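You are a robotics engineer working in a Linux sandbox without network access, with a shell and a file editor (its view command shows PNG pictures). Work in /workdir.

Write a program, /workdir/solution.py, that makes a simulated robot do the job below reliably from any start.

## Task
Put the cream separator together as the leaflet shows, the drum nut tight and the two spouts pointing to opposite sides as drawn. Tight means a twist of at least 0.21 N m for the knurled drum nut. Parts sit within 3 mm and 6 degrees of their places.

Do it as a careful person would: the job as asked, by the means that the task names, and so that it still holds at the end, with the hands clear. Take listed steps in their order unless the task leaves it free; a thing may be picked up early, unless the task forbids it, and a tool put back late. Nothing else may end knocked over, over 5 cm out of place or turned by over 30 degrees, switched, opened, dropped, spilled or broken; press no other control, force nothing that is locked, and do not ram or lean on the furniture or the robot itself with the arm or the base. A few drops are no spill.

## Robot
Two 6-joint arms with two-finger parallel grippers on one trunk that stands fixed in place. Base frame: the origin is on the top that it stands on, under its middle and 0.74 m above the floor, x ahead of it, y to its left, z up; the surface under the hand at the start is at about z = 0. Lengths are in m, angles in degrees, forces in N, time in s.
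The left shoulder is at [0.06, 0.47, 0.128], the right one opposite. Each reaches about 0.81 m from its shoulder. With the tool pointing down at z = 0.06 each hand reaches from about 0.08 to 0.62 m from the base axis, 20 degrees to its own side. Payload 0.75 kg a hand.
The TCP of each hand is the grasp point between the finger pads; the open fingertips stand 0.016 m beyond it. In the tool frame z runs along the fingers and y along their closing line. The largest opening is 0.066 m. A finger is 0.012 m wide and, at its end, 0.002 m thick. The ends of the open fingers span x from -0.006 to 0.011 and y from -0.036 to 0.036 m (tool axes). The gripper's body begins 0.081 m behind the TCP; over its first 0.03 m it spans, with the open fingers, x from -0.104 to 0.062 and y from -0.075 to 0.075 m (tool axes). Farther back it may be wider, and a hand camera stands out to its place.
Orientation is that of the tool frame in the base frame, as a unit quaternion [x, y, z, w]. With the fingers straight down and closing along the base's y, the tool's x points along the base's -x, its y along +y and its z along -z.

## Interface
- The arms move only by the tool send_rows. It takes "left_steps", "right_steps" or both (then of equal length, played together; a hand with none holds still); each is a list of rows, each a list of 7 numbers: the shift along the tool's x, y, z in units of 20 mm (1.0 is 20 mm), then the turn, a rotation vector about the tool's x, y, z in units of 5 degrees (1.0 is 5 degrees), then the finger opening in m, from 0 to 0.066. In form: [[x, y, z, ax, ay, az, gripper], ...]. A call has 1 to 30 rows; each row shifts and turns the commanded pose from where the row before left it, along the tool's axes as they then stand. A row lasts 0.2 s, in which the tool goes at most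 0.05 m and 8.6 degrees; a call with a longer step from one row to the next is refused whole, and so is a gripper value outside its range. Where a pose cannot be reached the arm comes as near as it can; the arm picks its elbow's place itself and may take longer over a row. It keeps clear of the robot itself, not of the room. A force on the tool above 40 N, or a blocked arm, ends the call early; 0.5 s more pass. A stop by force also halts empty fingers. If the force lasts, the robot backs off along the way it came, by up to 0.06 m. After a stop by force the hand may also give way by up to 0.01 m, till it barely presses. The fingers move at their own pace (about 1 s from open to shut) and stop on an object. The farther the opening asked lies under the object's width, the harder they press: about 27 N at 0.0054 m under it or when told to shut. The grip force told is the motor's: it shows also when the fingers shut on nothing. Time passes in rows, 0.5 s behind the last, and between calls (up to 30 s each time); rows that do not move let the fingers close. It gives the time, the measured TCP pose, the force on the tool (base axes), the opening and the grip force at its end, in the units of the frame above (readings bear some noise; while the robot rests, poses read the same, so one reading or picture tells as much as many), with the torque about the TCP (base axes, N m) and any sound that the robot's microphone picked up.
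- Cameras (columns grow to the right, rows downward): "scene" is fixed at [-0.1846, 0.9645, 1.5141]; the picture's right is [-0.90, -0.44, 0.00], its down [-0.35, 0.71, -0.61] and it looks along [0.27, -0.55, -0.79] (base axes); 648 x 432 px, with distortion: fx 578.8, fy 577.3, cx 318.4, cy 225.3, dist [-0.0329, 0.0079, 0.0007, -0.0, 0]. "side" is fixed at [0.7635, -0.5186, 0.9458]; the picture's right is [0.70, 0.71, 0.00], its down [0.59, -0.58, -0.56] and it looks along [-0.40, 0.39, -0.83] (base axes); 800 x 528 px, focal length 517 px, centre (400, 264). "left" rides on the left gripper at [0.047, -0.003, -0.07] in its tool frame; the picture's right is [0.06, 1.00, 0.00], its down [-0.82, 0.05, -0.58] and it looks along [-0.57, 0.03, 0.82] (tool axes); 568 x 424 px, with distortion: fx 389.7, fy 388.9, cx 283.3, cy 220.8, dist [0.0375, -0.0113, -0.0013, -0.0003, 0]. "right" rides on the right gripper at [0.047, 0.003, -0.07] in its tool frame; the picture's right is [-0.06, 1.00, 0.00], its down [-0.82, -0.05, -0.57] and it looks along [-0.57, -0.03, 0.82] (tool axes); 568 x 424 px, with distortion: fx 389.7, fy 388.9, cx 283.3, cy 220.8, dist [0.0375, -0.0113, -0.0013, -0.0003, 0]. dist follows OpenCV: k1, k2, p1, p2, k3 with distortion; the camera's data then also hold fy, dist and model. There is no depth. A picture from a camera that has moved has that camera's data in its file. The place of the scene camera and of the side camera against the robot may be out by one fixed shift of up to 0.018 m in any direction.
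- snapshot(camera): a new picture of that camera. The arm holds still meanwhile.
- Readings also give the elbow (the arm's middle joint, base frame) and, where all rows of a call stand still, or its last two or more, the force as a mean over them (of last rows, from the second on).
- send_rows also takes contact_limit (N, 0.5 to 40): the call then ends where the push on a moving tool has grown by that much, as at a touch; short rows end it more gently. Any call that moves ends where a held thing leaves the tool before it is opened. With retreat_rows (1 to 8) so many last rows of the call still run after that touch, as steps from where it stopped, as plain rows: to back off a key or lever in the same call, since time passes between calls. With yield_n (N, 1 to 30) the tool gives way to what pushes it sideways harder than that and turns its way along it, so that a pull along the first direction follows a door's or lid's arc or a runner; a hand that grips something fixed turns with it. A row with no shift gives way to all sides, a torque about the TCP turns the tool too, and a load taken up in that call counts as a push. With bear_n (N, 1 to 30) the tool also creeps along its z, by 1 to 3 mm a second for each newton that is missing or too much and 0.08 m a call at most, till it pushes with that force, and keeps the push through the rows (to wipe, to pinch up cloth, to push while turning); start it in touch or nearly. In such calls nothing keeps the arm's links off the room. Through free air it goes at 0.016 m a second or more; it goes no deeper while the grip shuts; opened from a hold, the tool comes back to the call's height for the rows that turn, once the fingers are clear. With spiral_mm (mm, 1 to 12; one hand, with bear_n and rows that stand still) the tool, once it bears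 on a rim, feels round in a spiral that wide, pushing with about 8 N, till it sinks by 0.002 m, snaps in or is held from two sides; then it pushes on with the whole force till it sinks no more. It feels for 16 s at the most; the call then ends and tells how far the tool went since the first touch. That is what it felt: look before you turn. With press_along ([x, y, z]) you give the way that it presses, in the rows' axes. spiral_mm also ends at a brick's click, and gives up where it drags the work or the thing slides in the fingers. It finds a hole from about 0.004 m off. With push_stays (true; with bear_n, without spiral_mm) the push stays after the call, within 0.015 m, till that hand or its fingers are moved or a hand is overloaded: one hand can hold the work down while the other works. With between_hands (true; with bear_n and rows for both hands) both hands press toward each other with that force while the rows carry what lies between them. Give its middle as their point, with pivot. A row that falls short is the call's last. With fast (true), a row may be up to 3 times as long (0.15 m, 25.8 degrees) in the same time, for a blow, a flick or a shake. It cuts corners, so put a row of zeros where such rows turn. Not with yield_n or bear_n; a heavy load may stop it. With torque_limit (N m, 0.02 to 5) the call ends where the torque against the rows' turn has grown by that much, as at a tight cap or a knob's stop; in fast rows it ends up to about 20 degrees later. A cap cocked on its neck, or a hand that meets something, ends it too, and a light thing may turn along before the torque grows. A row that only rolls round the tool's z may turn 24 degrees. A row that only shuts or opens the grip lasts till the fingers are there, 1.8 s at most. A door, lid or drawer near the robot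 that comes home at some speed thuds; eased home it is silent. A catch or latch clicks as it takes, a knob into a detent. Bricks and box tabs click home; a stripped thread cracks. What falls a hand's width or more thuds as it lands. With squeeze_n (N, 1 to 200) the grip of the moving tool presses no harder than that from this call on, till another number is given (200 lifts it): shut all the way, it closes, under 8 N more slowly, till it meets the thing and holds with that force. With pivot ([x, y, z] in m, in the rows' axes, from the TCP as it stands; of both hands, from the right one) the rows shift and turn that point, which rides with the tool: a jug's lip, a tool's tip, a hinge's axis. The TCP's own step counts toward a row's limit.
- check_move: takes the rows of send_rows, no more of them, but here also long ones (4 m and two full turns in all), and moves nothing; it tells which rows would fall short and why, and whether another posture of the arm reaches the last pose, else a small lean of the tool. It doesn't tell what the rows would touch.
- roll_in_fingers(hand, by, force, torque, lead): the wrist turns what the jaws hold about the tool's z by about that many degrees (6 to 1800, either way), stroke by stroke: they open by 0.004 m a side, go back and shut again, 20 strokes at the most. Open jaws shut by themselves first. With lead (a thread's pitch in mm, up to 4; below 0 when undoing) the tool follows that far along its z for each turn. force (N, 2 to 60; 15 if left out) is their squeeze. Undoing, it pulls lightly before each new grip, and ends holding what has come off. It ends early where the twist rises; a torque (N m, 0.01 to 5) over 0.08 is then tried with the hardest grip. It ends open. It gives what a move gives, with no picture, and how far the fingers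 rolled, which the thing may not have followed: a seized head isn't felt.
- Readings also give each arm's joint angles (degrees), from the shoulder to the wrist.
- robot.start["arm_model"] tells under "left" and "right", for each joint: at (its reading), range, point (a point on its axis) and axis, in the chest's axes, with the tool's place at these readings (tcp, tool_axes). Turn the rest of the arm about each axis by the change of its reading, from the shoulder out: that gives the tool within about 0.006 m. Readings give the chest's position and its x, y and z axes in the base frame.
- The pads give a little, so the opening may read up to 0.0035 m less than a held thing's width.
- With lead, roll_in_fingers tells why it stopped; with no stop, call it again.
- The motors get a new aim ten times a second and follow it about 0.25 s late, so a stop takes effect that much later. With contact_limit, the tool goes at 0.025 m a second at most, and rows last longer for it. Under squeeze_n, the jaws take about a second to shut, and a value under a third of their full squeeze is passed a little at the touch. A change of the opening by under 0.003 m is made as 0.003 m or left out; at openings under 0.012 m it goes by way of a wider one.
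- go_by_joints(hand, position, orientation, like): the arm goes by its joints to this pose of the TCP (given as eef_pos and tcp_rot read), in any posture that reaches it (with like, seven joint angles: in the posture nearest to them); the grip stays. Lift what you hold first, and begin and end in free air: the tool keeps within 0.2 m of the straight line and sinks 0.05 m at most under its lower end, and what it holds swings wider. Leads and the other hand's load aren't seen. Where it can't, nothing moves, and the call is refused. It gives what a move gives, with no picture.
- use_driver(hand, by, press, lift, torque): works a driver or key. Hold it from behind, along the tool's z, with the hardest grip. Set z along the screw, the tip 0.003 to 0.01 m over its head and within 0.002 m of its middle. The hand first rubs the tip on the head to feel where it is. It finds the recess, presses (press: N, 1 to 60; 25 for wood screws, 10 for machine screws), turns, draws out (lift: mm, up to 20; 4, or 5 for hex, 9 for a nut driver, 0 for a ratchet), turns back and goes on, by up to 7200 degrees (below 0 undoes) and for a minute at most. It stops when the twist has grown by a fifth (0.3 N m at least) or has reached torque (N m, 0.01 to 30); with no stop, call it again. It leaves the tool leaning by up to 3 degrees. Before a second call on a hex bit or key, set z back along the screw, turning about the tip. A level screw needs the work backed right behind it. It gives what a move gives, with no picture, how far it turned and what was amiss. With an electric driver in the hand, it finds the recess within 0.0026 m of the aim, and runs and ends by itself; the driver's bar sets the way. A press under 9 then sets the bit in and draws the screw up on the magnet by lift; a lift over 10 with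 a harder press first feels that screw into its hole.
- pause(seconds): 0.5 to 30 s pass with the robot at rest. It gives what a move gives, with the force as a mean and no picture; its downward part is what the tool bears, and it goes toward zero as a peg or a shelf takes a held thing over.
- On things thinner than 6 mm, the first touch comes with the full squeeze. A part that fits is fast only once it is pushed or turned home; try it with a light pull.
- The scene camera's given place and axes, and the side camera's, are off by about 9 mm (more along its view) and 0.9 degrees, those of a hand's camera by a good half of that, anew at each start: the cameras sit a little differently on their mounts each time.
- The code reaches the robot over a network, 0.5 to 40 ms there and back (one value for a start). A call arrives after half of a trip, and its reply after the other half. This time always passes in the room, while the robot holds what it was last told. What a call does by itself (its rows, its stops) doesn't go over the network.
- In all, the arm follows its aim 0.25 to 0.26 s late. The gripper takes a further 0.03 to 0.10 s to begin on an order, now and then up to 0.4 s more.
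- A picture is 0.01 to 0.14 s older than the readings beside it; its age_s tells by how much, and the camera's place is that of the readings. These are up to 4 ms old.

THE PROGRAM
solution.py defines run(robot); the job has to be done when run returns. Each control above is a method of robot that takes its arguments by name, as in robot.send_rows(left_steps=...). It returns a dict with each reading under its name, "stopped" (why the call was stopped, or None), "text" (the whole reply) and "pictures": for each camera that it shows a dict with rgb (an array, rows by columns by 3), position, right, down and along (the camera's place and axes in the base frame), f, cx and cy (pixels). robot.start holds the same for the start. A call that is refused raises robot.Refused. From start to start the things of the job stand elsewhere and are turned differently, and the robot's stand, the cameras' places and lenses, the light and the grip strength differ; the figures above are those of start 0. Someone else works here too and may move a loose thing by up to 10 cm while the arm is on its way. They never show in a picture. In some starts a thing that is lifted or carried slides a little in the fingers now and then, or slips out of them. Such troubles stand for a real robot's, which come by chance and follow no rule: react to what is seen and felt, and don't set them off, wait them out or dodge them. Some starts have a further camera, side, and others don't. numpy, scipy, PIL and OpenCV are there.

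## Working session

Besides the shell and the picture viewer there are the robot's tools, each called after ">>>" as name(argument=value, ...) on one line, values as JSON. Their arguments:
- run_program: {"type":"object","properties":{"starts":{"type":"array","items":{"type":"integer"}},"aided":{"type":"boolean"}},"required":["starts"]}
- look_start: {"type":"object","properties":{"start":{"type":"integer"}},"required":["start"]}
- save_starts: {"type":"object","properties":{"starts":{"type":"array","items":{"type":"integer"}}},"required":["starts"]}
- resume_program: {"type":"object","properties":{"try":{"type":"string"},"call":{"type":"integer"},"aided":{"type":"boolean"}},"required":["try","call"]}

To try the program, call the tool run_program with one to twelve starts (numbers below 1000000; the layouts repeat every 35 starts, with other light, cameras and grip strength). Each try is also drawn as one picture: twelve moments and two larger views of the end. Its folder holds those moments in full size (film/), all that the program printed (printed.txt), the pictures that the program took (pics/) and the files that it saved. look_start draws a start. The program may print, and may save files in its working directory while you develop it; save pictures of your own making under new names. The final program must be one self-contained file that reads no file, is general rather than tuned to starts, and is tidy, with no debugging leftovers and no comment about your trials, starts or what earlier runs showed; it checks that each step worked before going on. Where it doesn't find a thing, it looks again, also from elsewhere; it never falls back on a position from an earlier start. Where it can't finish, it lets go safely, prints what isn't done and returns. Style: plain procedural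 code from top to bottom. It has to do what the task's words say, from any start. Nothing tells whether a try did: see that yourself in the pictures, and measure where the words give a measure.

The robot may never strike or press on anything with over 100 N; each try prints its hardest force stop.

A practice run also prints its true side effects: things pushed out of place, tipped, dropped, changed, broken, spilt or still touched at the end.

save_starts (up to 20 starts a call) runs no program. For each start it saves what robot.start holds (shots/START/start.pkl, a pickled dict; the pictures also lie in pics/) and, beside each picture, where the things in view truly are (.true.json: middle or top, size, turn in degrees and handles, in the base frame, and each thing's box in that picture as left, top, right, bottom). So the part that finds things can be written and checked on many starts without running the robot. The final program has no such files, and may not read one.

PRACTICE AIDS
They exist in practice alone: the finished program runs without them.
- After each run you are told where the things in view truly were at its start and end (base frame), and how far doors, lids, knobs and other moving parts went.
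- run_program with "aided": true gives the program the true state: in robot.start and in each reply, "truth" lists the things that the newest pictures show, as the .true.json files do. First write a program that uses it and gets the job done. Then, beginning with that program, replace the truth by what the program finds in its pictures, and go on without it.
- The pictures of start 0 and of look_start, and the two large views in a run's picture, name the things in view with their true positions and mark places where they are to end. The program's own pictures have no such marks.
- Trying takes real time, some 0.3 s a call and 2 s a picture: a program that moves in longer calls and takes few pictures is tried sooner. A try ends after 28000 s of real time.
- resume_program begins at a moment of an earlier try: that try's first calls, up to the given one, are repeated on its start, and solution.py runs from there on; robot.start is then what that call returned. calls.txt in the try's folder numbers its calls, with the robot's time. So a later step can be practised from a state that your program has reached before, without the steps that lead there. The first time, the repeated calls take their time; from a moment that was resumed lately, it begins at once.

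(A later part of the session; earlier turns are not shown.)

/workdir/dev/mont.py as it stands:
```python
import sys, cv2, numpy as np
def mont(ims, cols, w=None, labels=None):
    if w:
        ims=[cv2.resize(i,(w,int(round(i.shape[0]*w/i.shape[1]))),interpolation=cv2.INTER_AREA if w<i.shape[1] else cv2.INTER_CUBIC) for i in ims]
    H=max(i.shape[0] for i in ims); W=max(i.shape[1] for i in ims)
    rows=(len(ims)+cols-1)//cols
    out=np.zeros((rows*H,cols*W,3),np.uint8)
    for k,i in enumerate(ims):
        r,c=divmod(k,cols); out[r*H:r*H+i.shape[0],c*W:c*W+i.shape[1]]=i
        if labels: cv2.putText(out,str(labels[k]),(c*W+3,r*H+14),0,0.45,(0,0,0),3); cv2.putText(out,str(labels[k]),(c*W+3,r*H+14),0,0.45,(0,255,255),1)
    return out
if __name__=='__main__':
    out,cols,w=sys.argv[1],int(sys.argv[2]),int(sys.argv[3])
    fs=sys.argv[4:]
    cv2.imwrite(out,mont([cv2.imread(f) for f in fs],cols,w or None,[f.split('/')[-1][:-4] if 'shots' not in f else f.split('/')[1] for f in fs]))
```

View /workdir/dev/v/a.png

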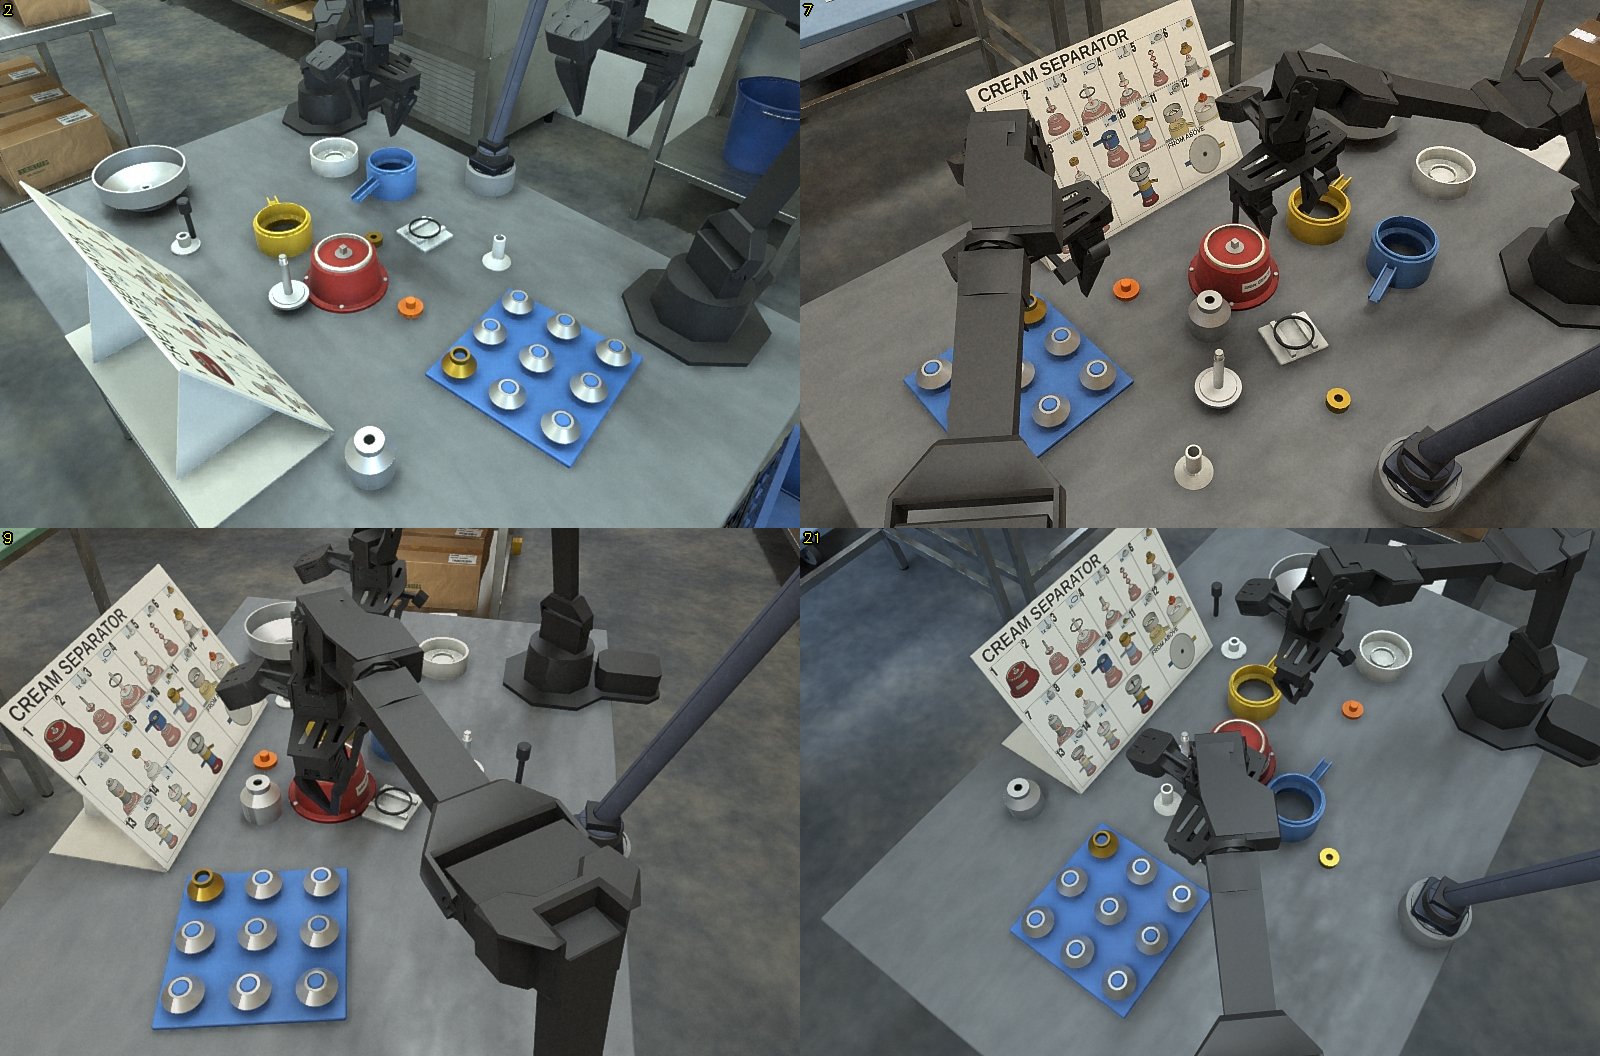

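View /workdir/dev/v/b.png

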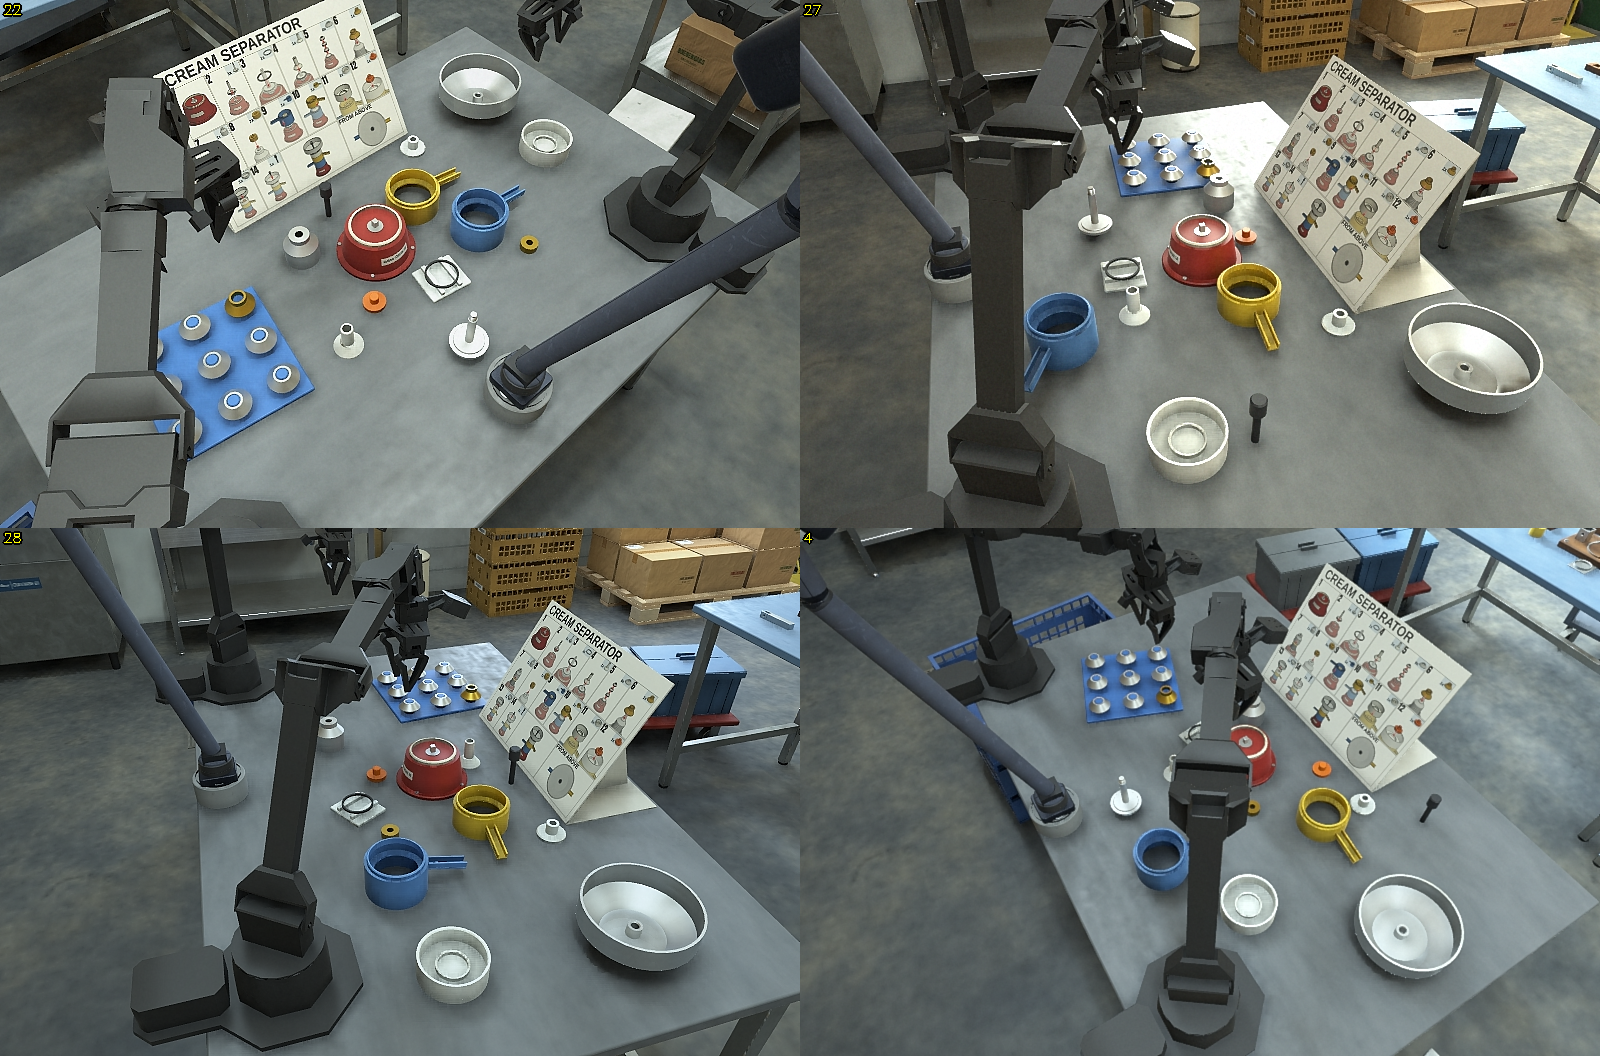

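```bash
cd /workdir; cat > solution.py <<'EOF'
import numpy as np, os, sys, time
from scipy.spatial.transform import Rotation as Rot
DOWN=np.array([[-1,0,0],[0,1,0],[0,0,-1.]])
def pose(r,h): return np.array(r[h+'_eef_pos']),Rot.from_quat(r[h+'_tcp_rot']).as_matrix()
def rows(p0,R0,p1,R1,g,step=0.03,ang=8):
    rv=Rot.from_matrix(R0.T@R1).as_rotvec()
    n=int(max(1,np.ceil(np.linalg.norm(p1-p0)/step),np.ceil(np.degrees(np.linalg.norm(rv))/ang)))
    out=[];R=R0
    for i in range(n):
        out.append(list(R.T@(p1-p0)/n/0.02)+list(np.degrees(rv)/n/5)+[g]); R=R@Rot.from_rotvec(rv/n).as_matrix()
    return out
def run(robot):
    print(os.getcwd(), os.listdir('.'), sys.version)
    r=robot.start
    print(r.keys())
    print([t['name'] for t in r.get('truth',[])] if isinstance(r.get('truth'),list) else r.get('truth'))
    cmd={h:(pose(r,h)[0],DOWN) for h in('left','right')}
    def go(h,p,R,g=0.066):
        p=np.array(p,float)
        t0=time.time()
        r=robot.send_rows(**{h+'_steps':rows(*cmd[h],p,R,g)})
        cmd[h]=(p,R)
        q,Q=pose(r,h)
        print('go',h,p,'err mm',np.round((q-p)*1000,1),'deg',np.round(np.degrees(Rot.from_matrix(Q@R.T).as_rotvec()),2),r['stopped'],r[h+'_force'],r[h+'_joint angles'],list(r['pictures']),r['t'],round(time.time()-t0,2))
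        return r
    r=go('left',[0.25,0.35,0.3],DOWN)
    print(r['text']); print(r.keys())
    T=Rot.from_euler('y',-25,degrees=True).as_matrix()@DOWN
    for p in ([0.45,0,0.3],[0.53,0.1,0.27],[0.53,-0.1,0.27],[0.5,-0.1,0.17],[0.5,0.1,0.17]):
        go('right',p,T)
        t0=time.time();r=robot.snapshot(camera='right');print(time.time()-t0,r['t'])
    print(r['text']); print(r.keys())
    r=robot.snapshot(camera='side')
    for i in range(3):
        r=robot.send_rows(right_steps=[[0,0,0,0,0,0,0.066]]*2); print(r['right_eef_pos'],r['t'])
    print(robot.check_move(right_steps=[[0,0,-10,0,0,0,0.066],[-20,0,0,0,0,0,0.066]]))
EOF
```

```text
(no output)
```

>>> run_program(starts=[0], aided=true)

```text
start 0: the program crashed; ended at 3 s after 3 calls; force stops 0; side effects: none; picture: runs/004_start0/film.png
truly, at the start (base frame, m): drum bottom middle [0.163, -0.176, 0.05], turned 3.0 degrees; drum seal middle [0.247, 0.019, 0.018], turned -97.0 degrees; milk distributor middle [0.261, -0.11, 0.027], turned -168.0 degrees; cone disc middle [0.377, 0.397, 0.028], turned -100.0 degrees; cone disc middle [0.363, 0.318, 0.028], turned -100.0 degrees; cone disc middle [0.35, 0.239, 0.028], turned -100.0 degrees; cone disc middle [0.456, 0.383, 0.028], turned -100.0 degrees; cone disc middle [0.442, 0.304, 0.028], turned -100.0 degrees; cone disc middle [0.428, 0.225, 0.028], turned -100.0 degrees; cone disc middle [0.535, 0.369, 0.028], turned -100.0 degrees; cone disc middle [0.521, 0.29, 0.028], turned -100.0 degrees; brass top disc middle [0.507, 0.212, 0.032], turned -100.0 degrees; drum hood middle [0.349, 0.114, 0.031], turned 168.0 degrees; skim milk spout middle [0.407, -0.233, 0.034], turned -95.0 degrees; cream spout middle [0.265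, -0.467, 0.027], turned -88.0 degrees; float chamber middle [0.078, -0.301, 0.019], turned 57.0 degrees
truly, at the end (base frame, m): drum bottom middle [0.163, -0.176, 0.05], turned 3.0 degrees; drum seal middle [0.247, 0.019, 0.018], turned -97.0 degrees; milk distributor middle [0.261, -0.11, 0.027], turned -168.0 degrees; cone disc middle [0.377, 0.397, 0.028], turned -100.0 degrees; cone disc middle [0.363, 0.318, 0.028], turned -100.0 degrees; cone disc middle [0.35, 0.239, 0.028], turned -100.0 degrees; cone disc middle [0.456, 0.383, 0.028], turned -100.0 degrees; cone disc middle [0.442, 0.304, 0.028], turned -100.0 degrees; cone disc middle [0.428, 0.225, 0.028], turned -100.0 degrees; cone disc middle [0.535, 0.369, 0.028], turned -100.0 degrees; cone disc middle [0.521, 0.29, 0.028], turned -100.0 degrees; brass top disc middle [0.507, 0.212, 0.032], turned -100.0 degrees; drum hood middle [0.349, 0.114, 0.031], turned 168.0 degrees; skim milk spout middle [0.407, -0.233, 0.034], turned -95.0 degrees; cream spout middle [0.265, -0.467, 0.027], turned -88.0 degrees; float chamber middle [0.078, -0.301, 0.019], turned 57.0 degrees
'left_force', 'left_moment', 'left_gripper_width', 'left_grip_force', 'left_joint angles', 'left_elbow', 'right_eef_pos', 'right_tcp_rot', 'right_force', 'right_moment', 'right_gripper_width', 'right_grip_force', 'right_joint angles', 'right_elbow', 'chest position', 'chest axes', 'truth', 'pictures', 'arm_model'])
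['drum bottom', 'drum seal', 'milk distributor', 'cone disc', 'cone disc', 'cone disc', 'cone disc', 'cone disc', 'cone disc', 'cone disc', 'cone disc', 'brass top disc', 'drum hood', 'skim milk spout', 'cream spout', 'float chamber']
go left [0.25 0.35 0.3 ] err mm [ 3.1 -3.   1.1] deg [ 0.23  0.23 -0.23] None [3.5, -3.2, 3.0] [32.5, -22.7, 0.0, 98.6, -0.1, 104.4, 32.3] [] 1.8 4.38
t: 1.8
left_eef_pos: [0.2531, 0.347, 0.3011]
left_tcp_rot: [0.002, 1.0, 0.002, -0.002]
left_force: [3.5, -3.2, 3.0]
left_moment: [-0.15, -0.17, 0.0]
left_gripper_width: 0.066
left_grip_force: 0.1
left_joint angles: [32.5, -22.7, 0.0, 98.6, -0.1, 104.4, 32.3]
left_elbow: [0.009, 0.503, 0.428]
right_eef_pos: [0.3524, -0.0464, 0.2352]
right_tcp_rot: [0.0, 1.0, -0.012, -0.008]
right_force: [6.0, 6.6, 2.5]
right_moment: [-0.25, 0.08, -0.02]
right_gripper_width: 0.066
right_grip_force: 0.1
right_joint angles: [55.4, 44.2, 0.0, 19.4, 0.0, 118.1, 55.3]
right_elbow: [0.2029, -0.2632, 0.302]
left joints allow a turn about the tool's z of: [200.0, -140.0]
chest position: [0.0001, -0.0, 0.128]
chest axes: [[1.0, 0.0, 0.0], [0.0, 1.0, 0.0], [0.0, 0.0, 1.0]]
dict_keys(['stopped', 'text', 't', 'left_eef_pos', 'left_tcp_rot', 'left_force', 'left_moment', 'left_gripper_width', 'left_grip_force', 'left_joint angles', 'left_elbow', 'right_eef_pos', 'right_tcp_rot', 'right_force', 'right_moment', 'right_gripper_width', 'right_grip_force', 'right_joint angles', 'right_elbow', "left joints allow a turn about the tool's z of", 'chest position', 'chest axes', 'truth', 'pictures'])
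go right [0.45 0.   0.3 ] err mm [-96.4 -48.1 -51.2] deg [-0.06 24.43 -0.25] None [-3.4, -6.3, -2.2] [55.4, 44.1, 0.0, 16.7, -0.6, 119.0, 55.2] [] 2.7 2.54
Traceback (most recent call last):
  File "solution.py", line 31, in run
    t0=time.time();r=robot.snapshot(camera='right');print(time.time()-t0,r['t'])
                                                                         ~^^^^^
KeyError: 't'
```

```bash
cd /workdir; cat runs/004_start0/printed.txt | head -3 | cut -c1-600; ls -R runs/004_start0; cat runs/004_start0/calls.txt; python3 - <<'EOF'
s=open('solution.py').read()
i=s.index("    r=go('left',[0.25")
s=s[:i]+'''    T=lambda a,b:Rot.from_euler('z',b,degrees=True).as_matrix()@Rot.from_euler('y',-a,degrees=True).as_matrix()@DOWN
    for p,a,b in (([0.35,-0.15,0.25],0,0),([0.45,-0.1,0.25],25,15),([0.5,-0.12,0.25],30,10),([0.53,-0.1,0.17],25,0),([0.55,-0.15,0.3],40,10)):
        go('right',p,T(a,b))
        t0=time.time();r=robot.snapshot(camera='right');print(time.time()-t0)
    print(r['text']); print(r.keys())
    go('right',[0.3,-0.25,0.25],DOWN)
    for p,a,b in (([0.45,0.12,0.25],25,-15),([0.52,0.1,0.25],30,-10),([0.53,0.08,0.17],25,0),([0.55,0.1,0.3],40,-10)):
        go('left',p,T(a,b))
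        t0=time.time();r=robot.snapshot(camera='left');print(time.time()-t0)
    t0=time.time();r=robot.snapshot(camera='side');print(time.time()-t0)
    for i in range(3):
        t0=time.time();r=robot.send_rows(right_steps=[[0,0,0,0,0,0,0.066]]*(1+10*i)); print(r['right_eef_pos'],r['t'],time.time()-t0)
    print(robot.check_move(right_steps=[[0,0,-10,0,0,0,0.066],[-20,0,0,0,0,0,0.066]]))
'''
open('solution.py','w').write(s)
EOF
```

```text
/workdir/runs/004_start0 ['.link', 'solution.py', 'printed.txt', 'pics'] 3.13.15 (main, Aug  5 2026, 12:25:43) [GCC 15.3.0]
dict_keys(['stopped', 'text', 't', 'left_eef_pos', 'left_tcp_rot', 'left_force', 'left_moment', 'left_gripper_width', 'left_grip_force', 'left_joint angles', 'left_elbow', 'right_eef_pos', 'right_tcp_rot', 'right_force', 'right_moment', 'right_gripper_width', 'right_grip_force', 'right_joint angles', 'right_elbow', 'chest position', 'chest axes', 'truth', 'pictures', 'arm_model'])
['drum bottom', 'drum seal', 'milk distributor', 'cone disc', 'cone disc', 'cone disc', 'cone disc', 'cone disc', 'cone disc', 'cone disc', 'cone disc', 'brass top disc', 'drum hood', 'skim milk spout', 'cream spout', 'float chamber']
runs/004_start0:
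calls.txt
film
film.png
pics
printed.txt
solution.py

runs/004_start0/film:
00_0s.png
01_0s.png
02_0s.png
03_0s.png
04_0s.png
05_0s.png
06_3s.png
07_3s.png
08_3s.png
09_3s.png
10_3s.png
11_3s.png

runs/004_start0/pics:
000_left.json
000_left.png
000_right.json
000_right.png
000_scene.json
000_scene.png
000_side.json
000_side.png
003_right.json
003_right.png
1 1.8 s send_rows
2 2.7 s send_rows
3 2.7 s snapshot
```

>>> run_program(starts=[0])

```text
start 0: the program ran to its end; ended at 23 s after 24 calls; force stops 0; side effects: none; picture: runs/005_start0/film.png
truly, at the start (base frame, m): drum bottom middle [0.163, -0.176, 0.05], turned 3.0 degrees; drum seal middle [0.247, 0.019, 0.018], turned -97.0 degrees; milk distributor middle [0.261, -0.11, 0.027], turned -168.0 degrees; cone disc middle [0.377, 0.397, 0.028], turned -100.0 degrees; cone disc middle [0.363, 0.318, 0.028], turned -100.0 degrees; cone disc middle [0.35, 0.239, 0.028], turned -100.0 degrees; cone disc middle [0.456, 0.383, 0.028], turned -100.0 degrees; cone disc middle [0.442, 0.304, 0.028], turned -100.0 degrees; cone disc middle [0.428, 0.225, 0.028], turned -100.0 degrees; cone disc middle [0.535, 0.369, 0.028], turned -100.0 degrees; cone disc middle [0.521, 0.29, 0.028], turned -100.0 degrees; brass top disc middle [0.507, 0.212, 0.032], turned -100.0 degrees; drum hood middle [0.349, 0.114, 0.031], turned 168.0 degrees; skim milk spout middle [0.407, -0.233, 0.034], turned -95.0 degrees; cream spout middle [0.265, -0.467, 0.027], turned -88.0 degrees; float chamber middle [0.078, -0.301, 0.019], turned 57.0 degrees
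truly, at the end (base frame, m): drum bottom middle [0.163, -0.176, 0.05], turned 3.0 degrees; drum seal middle [0.247, 0.019, 0.018], turned -97.0 degrees; milk distributor middle [0.261, -0.11, 0.027], turned -168.0 degrees; cone disc middle [0.377, 0.397, 0.028], turned -100.0 degrees; cone disc middle [0.363, 0.318, 0.028], turned -100.0 degrees; cone disc middle [0.35, 0.239, 0.028], turned -100.0 degrees; cone disc middle [0.456, 0.383, 0.028], turned -100.0 degrees; cone disc middle [0.442, 0.304, 0.028], turned -100.0 degrees; cone disc middle [0.428, 0.225, 0.028], turned -100.0 degrees; cone disc middle [0.535, 0.369, 0.028], turned -100.0 degrees; cone disc middle [0.521, 0.29, 0.028], turned -100.0 degrees; brass top disc middle [0.507, 0.212, 0.032], turned -100.0 degrees; drum hood middle [0.349, 0.114, 0.031], turned 168.0 degrees; skim milk spout middle [0.407, -0.233, 0.034], turned -95.0 degrees; cream spout middle [0.265, -0.467, 0.027], turned -88.0 degrees; float chamber middle [0.078, -0.301, 0.019], turned 57.0 degrees
ight_force', 'right_moment', 'right_gripper_width', 'right_grip_force', 'right_joint angles', 'right_elbow', 'chest position', 'chest axes', 'pictures', 'arm_model'])
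None
go right [ 0.35 -0.15  0.25] err mm [ 1.2  2.9 -5.5] deg [-1.37  1.03  0.  ] None [6.4, 7.8, 4.2] [48.0, 16.9, 0.0, 64.1, -0.2, 100.6, 48.0] [] 1.4 2.77
1.264207124710083
go right [ 0.45 -0.1   0.25] err mm [-4.4 -3.5  4.5] deg [-0.24  0.99 -0.19] None [-6.4, -6.8, -4.3] [48.4, 22.0, 0.0, 57.9, -13.1, 80.2, 33.5] [] 2.7 2.45
1.4441511631011963
go right [ 0.5  -0.12  0.25] err mm [-5.3 -1.   3.3] deg [-0.53  1.13  0.45] None [-7.4, -6.1, -4.6] [44.4, 24.8, 0.0, 55.0, -16.3, 76.4, 34.3] [] 3.6 2.08
1.1521856784820557
go right [ 0.53 -0.1   0.17] err mm [-3.  -1.4  3.6] deg [-0.24  0.63  0.53] None [-9.8, -9.5, -3.6] [43.8, 38.8, 0.0, 45.3, -16.9, 78.3, 44.1] [] 4.7 1.96
0.9632291793823242
go right [ 0.55 -0.15  0.3 ] err mm [  1.7   3.2 -15.4] deg [-1.22  2.08 -0.12] None [8.6, 7.4, 4.0] [39.4, 27.0, 0.0, 48.7, -19.1, 71.7, 29.9] [] 6.2 2.82
1.7599146366119385
taken
dict_keys(['stopped', 'text', 'taken', 'pictures'])
go right [ 0.3  -0.25  0.25] err mm [4.4 0.7 0.1] deg [-0.46  0.23  0.11] None [5.6, 3.6, 2.3] [42.2, -5.3, 0.0, 91.9, -0.2, 93.9, 42.0] [] 8.8 4.69
go left [0.45 0.12 0.25] err mm [-5.2  1.5 -0.8] deg [0.44 0.85 0.24] None [-7.1, 6.6, -4.6] [47.0, 18.5, 0.0, 64.3, -13.0, 77.1, 32.8] [] 10.7 3.65
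1.0189425945281982
go left [0.52 0.1  0.25] err mm [-3.5 -0.7 -2.2] deg [ 0.23  0.65 -0.41] None [-10.0, 10.0, -5.3] [44.4, 33.3, 0.0, 41.9, -16.1, 80.2, 33.1] [] 11.8 2.34
1.3428895473480225
go left [0.53 0.08 0.17] err mm [-0.8  2.  -1.8] deg [ 0.41  0.63 -0.26] None [-10.3, 11.4, -5.2] [45.2, 44.7, 0.0, 35.6, -17.4, 82.6, 44.4] [] 13.0 2.74
1.074000358581543
go left [0.55 0.1  0.3 ] err mm [  2.4  -6.3 -27.4] deg [ 2.07  2.59 -0.08] None [-0.6, 0.7, -4.7] [43.9, 40.8, 0.0, 26.6, -21.0, 81.7, 30.5] [] 14.5 3.21
1.0483026504516602
1.0349738597869873
[0.3022, -0.2506, 0.2501] 15.2 1.4732165336608887
[0.3019, -0.2507, 0.2502] 17.9 4.052928924560547
[0.3013, -0.2509, 0.2505] 22.6 8.226294994354248
{'stopped': None, 'text': 'right hand would fall short: row 1, 2 (row 1: joint 5 at its end (1 is at the shoulder); short by 0.057 m and 0.0 degrees; no clear posture reaches the last pose from here)', 'right hand would fall short': 'row 1, 2 (row 1: joint 5 at its end (1 is at the shoulder); short by 0.057 m and 0.0 degrees; no clear posture reaches the last pose from here)', 'pictures': {}}
```

```bash
cd /workdir; d=$(ls -d runs/* | tail -1); cat $d/printed.txt | cut -c1-400; ls $d $d/pics
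```

```text
/workdir/runs/005_start0 ['.link', 'solution.py', 'printed.txt', 'pics'] 3.13.15 (main, Aug  5 2026, 12:25:43) [GCC 15.3.0]
dict_keys(['stopped', 'text', 't', 'left_eef_pos', 'left_tcp_rot', 'left_force', 'left_moment', 'left_gripper_width', 'left_grip_force', 'left_joint angles', 'left_elbow', 'right_eef_pos', 'right_tcp_rot', 'right_force', 'right_moment', 'right_gripper_width', 'right_grip_force', 'right_joint angles', 'right_elbow', 'chest position', 'chest axes', 'pictures', 'arm_model'])
None
go right [ 0.35 -0.15  0.25] err mm [ 1.2  2.9 -5.5] deg [-1.37  1.03  0.  ] None [6.4, 7.8, 4.2] [48.0, 16.9, 0.0, 64.1, -0.2, 100.6, 48.0] [] 1.4 2.77
1.264207124710083
go right [ 0.45 -0.1   0.25] err mm [-4.4 -3.5  4.5] deg [-0.24  0.99 -0.19] None [-6.4, -6.8, -4.3] [48.4, 22.0, 0.0, 57.9, -13.1, 80.2, 33.5] [] 2.7 2.45
1.4441511631011963
go right [ 0.5  -0.12  0.25] err mm [-5.3 -1.   3.3] deg [-0.53  1.13  0.45] None [-7.4, -6.1, -4.6] [44.4, 24.8, 0.0, 55.0, -16.3, 76.4, 34.3] [] 3.6 2.08
1.1521856784820557
go right [ 0.53 -0.1   0.17] err mm [-3.  -1.4  3.6] deg [-0.24  0.63  0.53] None [-9.8, -9.5, -3.6] [43.8, 38.8, 0.0, 45.3, -16.9, 78.3, 44.1] [] 4.7 1.96
0.9632291793823242
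go right [ 0.55 -0.15  0.3 ] err mm [  1.7   3.2 -15.4] deg [-1.22  2.08 -0.12] None [8.6, 7.4, 4.0] [39.4, 27.0, 0.0, 48.7, -19.1, 71.7, 29.9] [] 6.2 2.82
1.7599146366119385
taken
dict_keys(['stopped', 'text', 'taken', 'pictures'])
go right [ 0.3  -0.25  0.25] err mm [4.4 0.7 0.1] deg [-0.46  0.23  0.11] None [5.6, 3.6, 2.3] [42.2, -5.3, 0.0, 91.9, -0.2, 93.9, 42.0] [] 8.8 4.69
go left [0.45 0.12 0.25] err mm [-5.2  1.5 -0.8] deg [0.44 0.85 0.24] None [-7.1, 6.6, -4.6] [47.0, 18.5, 0.0, 64.3, -13.0, 77.1, 32.8] [] 10.7 3.65
1.0189425945281982
go left [0.52 0.1  0.25] err mm [-3.5 -0.7 -2.2] deg [ 0.23  0.65 -0.41] None [-10.0, 10.0, -5.3] [44.4, 33.3, 0.0, 41.9, -16.1, 80.2, 33.1] [] 11.8 2.34
1.3428895473480225
go left [0.53 0.08 0.17] err mm [-0.8  2.  -1.8] deg [ 0.41  0.63 -0.26] None [-10.3, 11.4, -5.2] [45.2, 44.7, 0.0, 35.6, -17.4, 82.6, 44.4] [] 13.0 2.74
1.074000358581543
go left [0.55 0.1  0.3 ] err mm [  2.4  -6.3 -27.4] deg [ 2.07  2.59 -0.08] None [-0.6, 0.7, -4.7] [43.9, 40.8, 0.0, 26.6, -21.0, 81.7, 30.5] [] 14.5 3.21
1.0483026504516602
1.0349738597869873
[0.3022, -0.2506, 0.2501] 15.2 1.4732165336608887
[0.3019, -0.2507, 0.2502] 17.9 4.052928924560547
[0.3013, -0.2509, 0.2505] 22.6 8.226294994354248
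{'stopped': None, 'text': 'right hand would fall short: row 1, 2 (row 1: joint 5 at its end (1 is at the shoulder); short by 0.057 m and 0.0 degrees; no clear posture reaches the last pose from here)', 'right hand would fall short': 'row 1, 2 (row 1: joint 5 at its end (1 is at the shoulder); short by 0.057 m and 0.0 degrees; no clear posture reaches the last pose from here)', 'pictures': {}}
runs/005_start0:
calls.txt
film
film.png
pics
printed.txt
solution.py

runs/005_start0/pics:
000_left.json
000_left.png
000_right.json
000_right.png
000_scene.json
000_scene.png
000_side.json
000_side.png
002_right.json
002_right.png
004_right.json
004_right.png
006_right.json
006_right.png
008_right.json
008_right.png
011_right.json
011_right.png
014_left.json
014_left.png
017_left.json
017_left.png
019_left.json
019_left.png
021_left.json
021_left.png
022_side.json
022_side.png
```

```bash
cd /workdir; python3 -c "
import cv2,sys
sys.path.insert(0,'dev')
from mont import mont
ims=[cv2.rotate(cv2.imread(f'runs/005_start0/pics/{n}.png'),cv2.ROTATE_180) for n in ['004_right','006_right','008_right','011_right','014_left','017_left','019_left','021_left']]
cv2.imwrite('dev/v/a.png',mont(ims[:4],2,900));cv2.imwrite('dev/v/b.png',mont(ims[4:],2,900))"
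```

```text
(no output)
```

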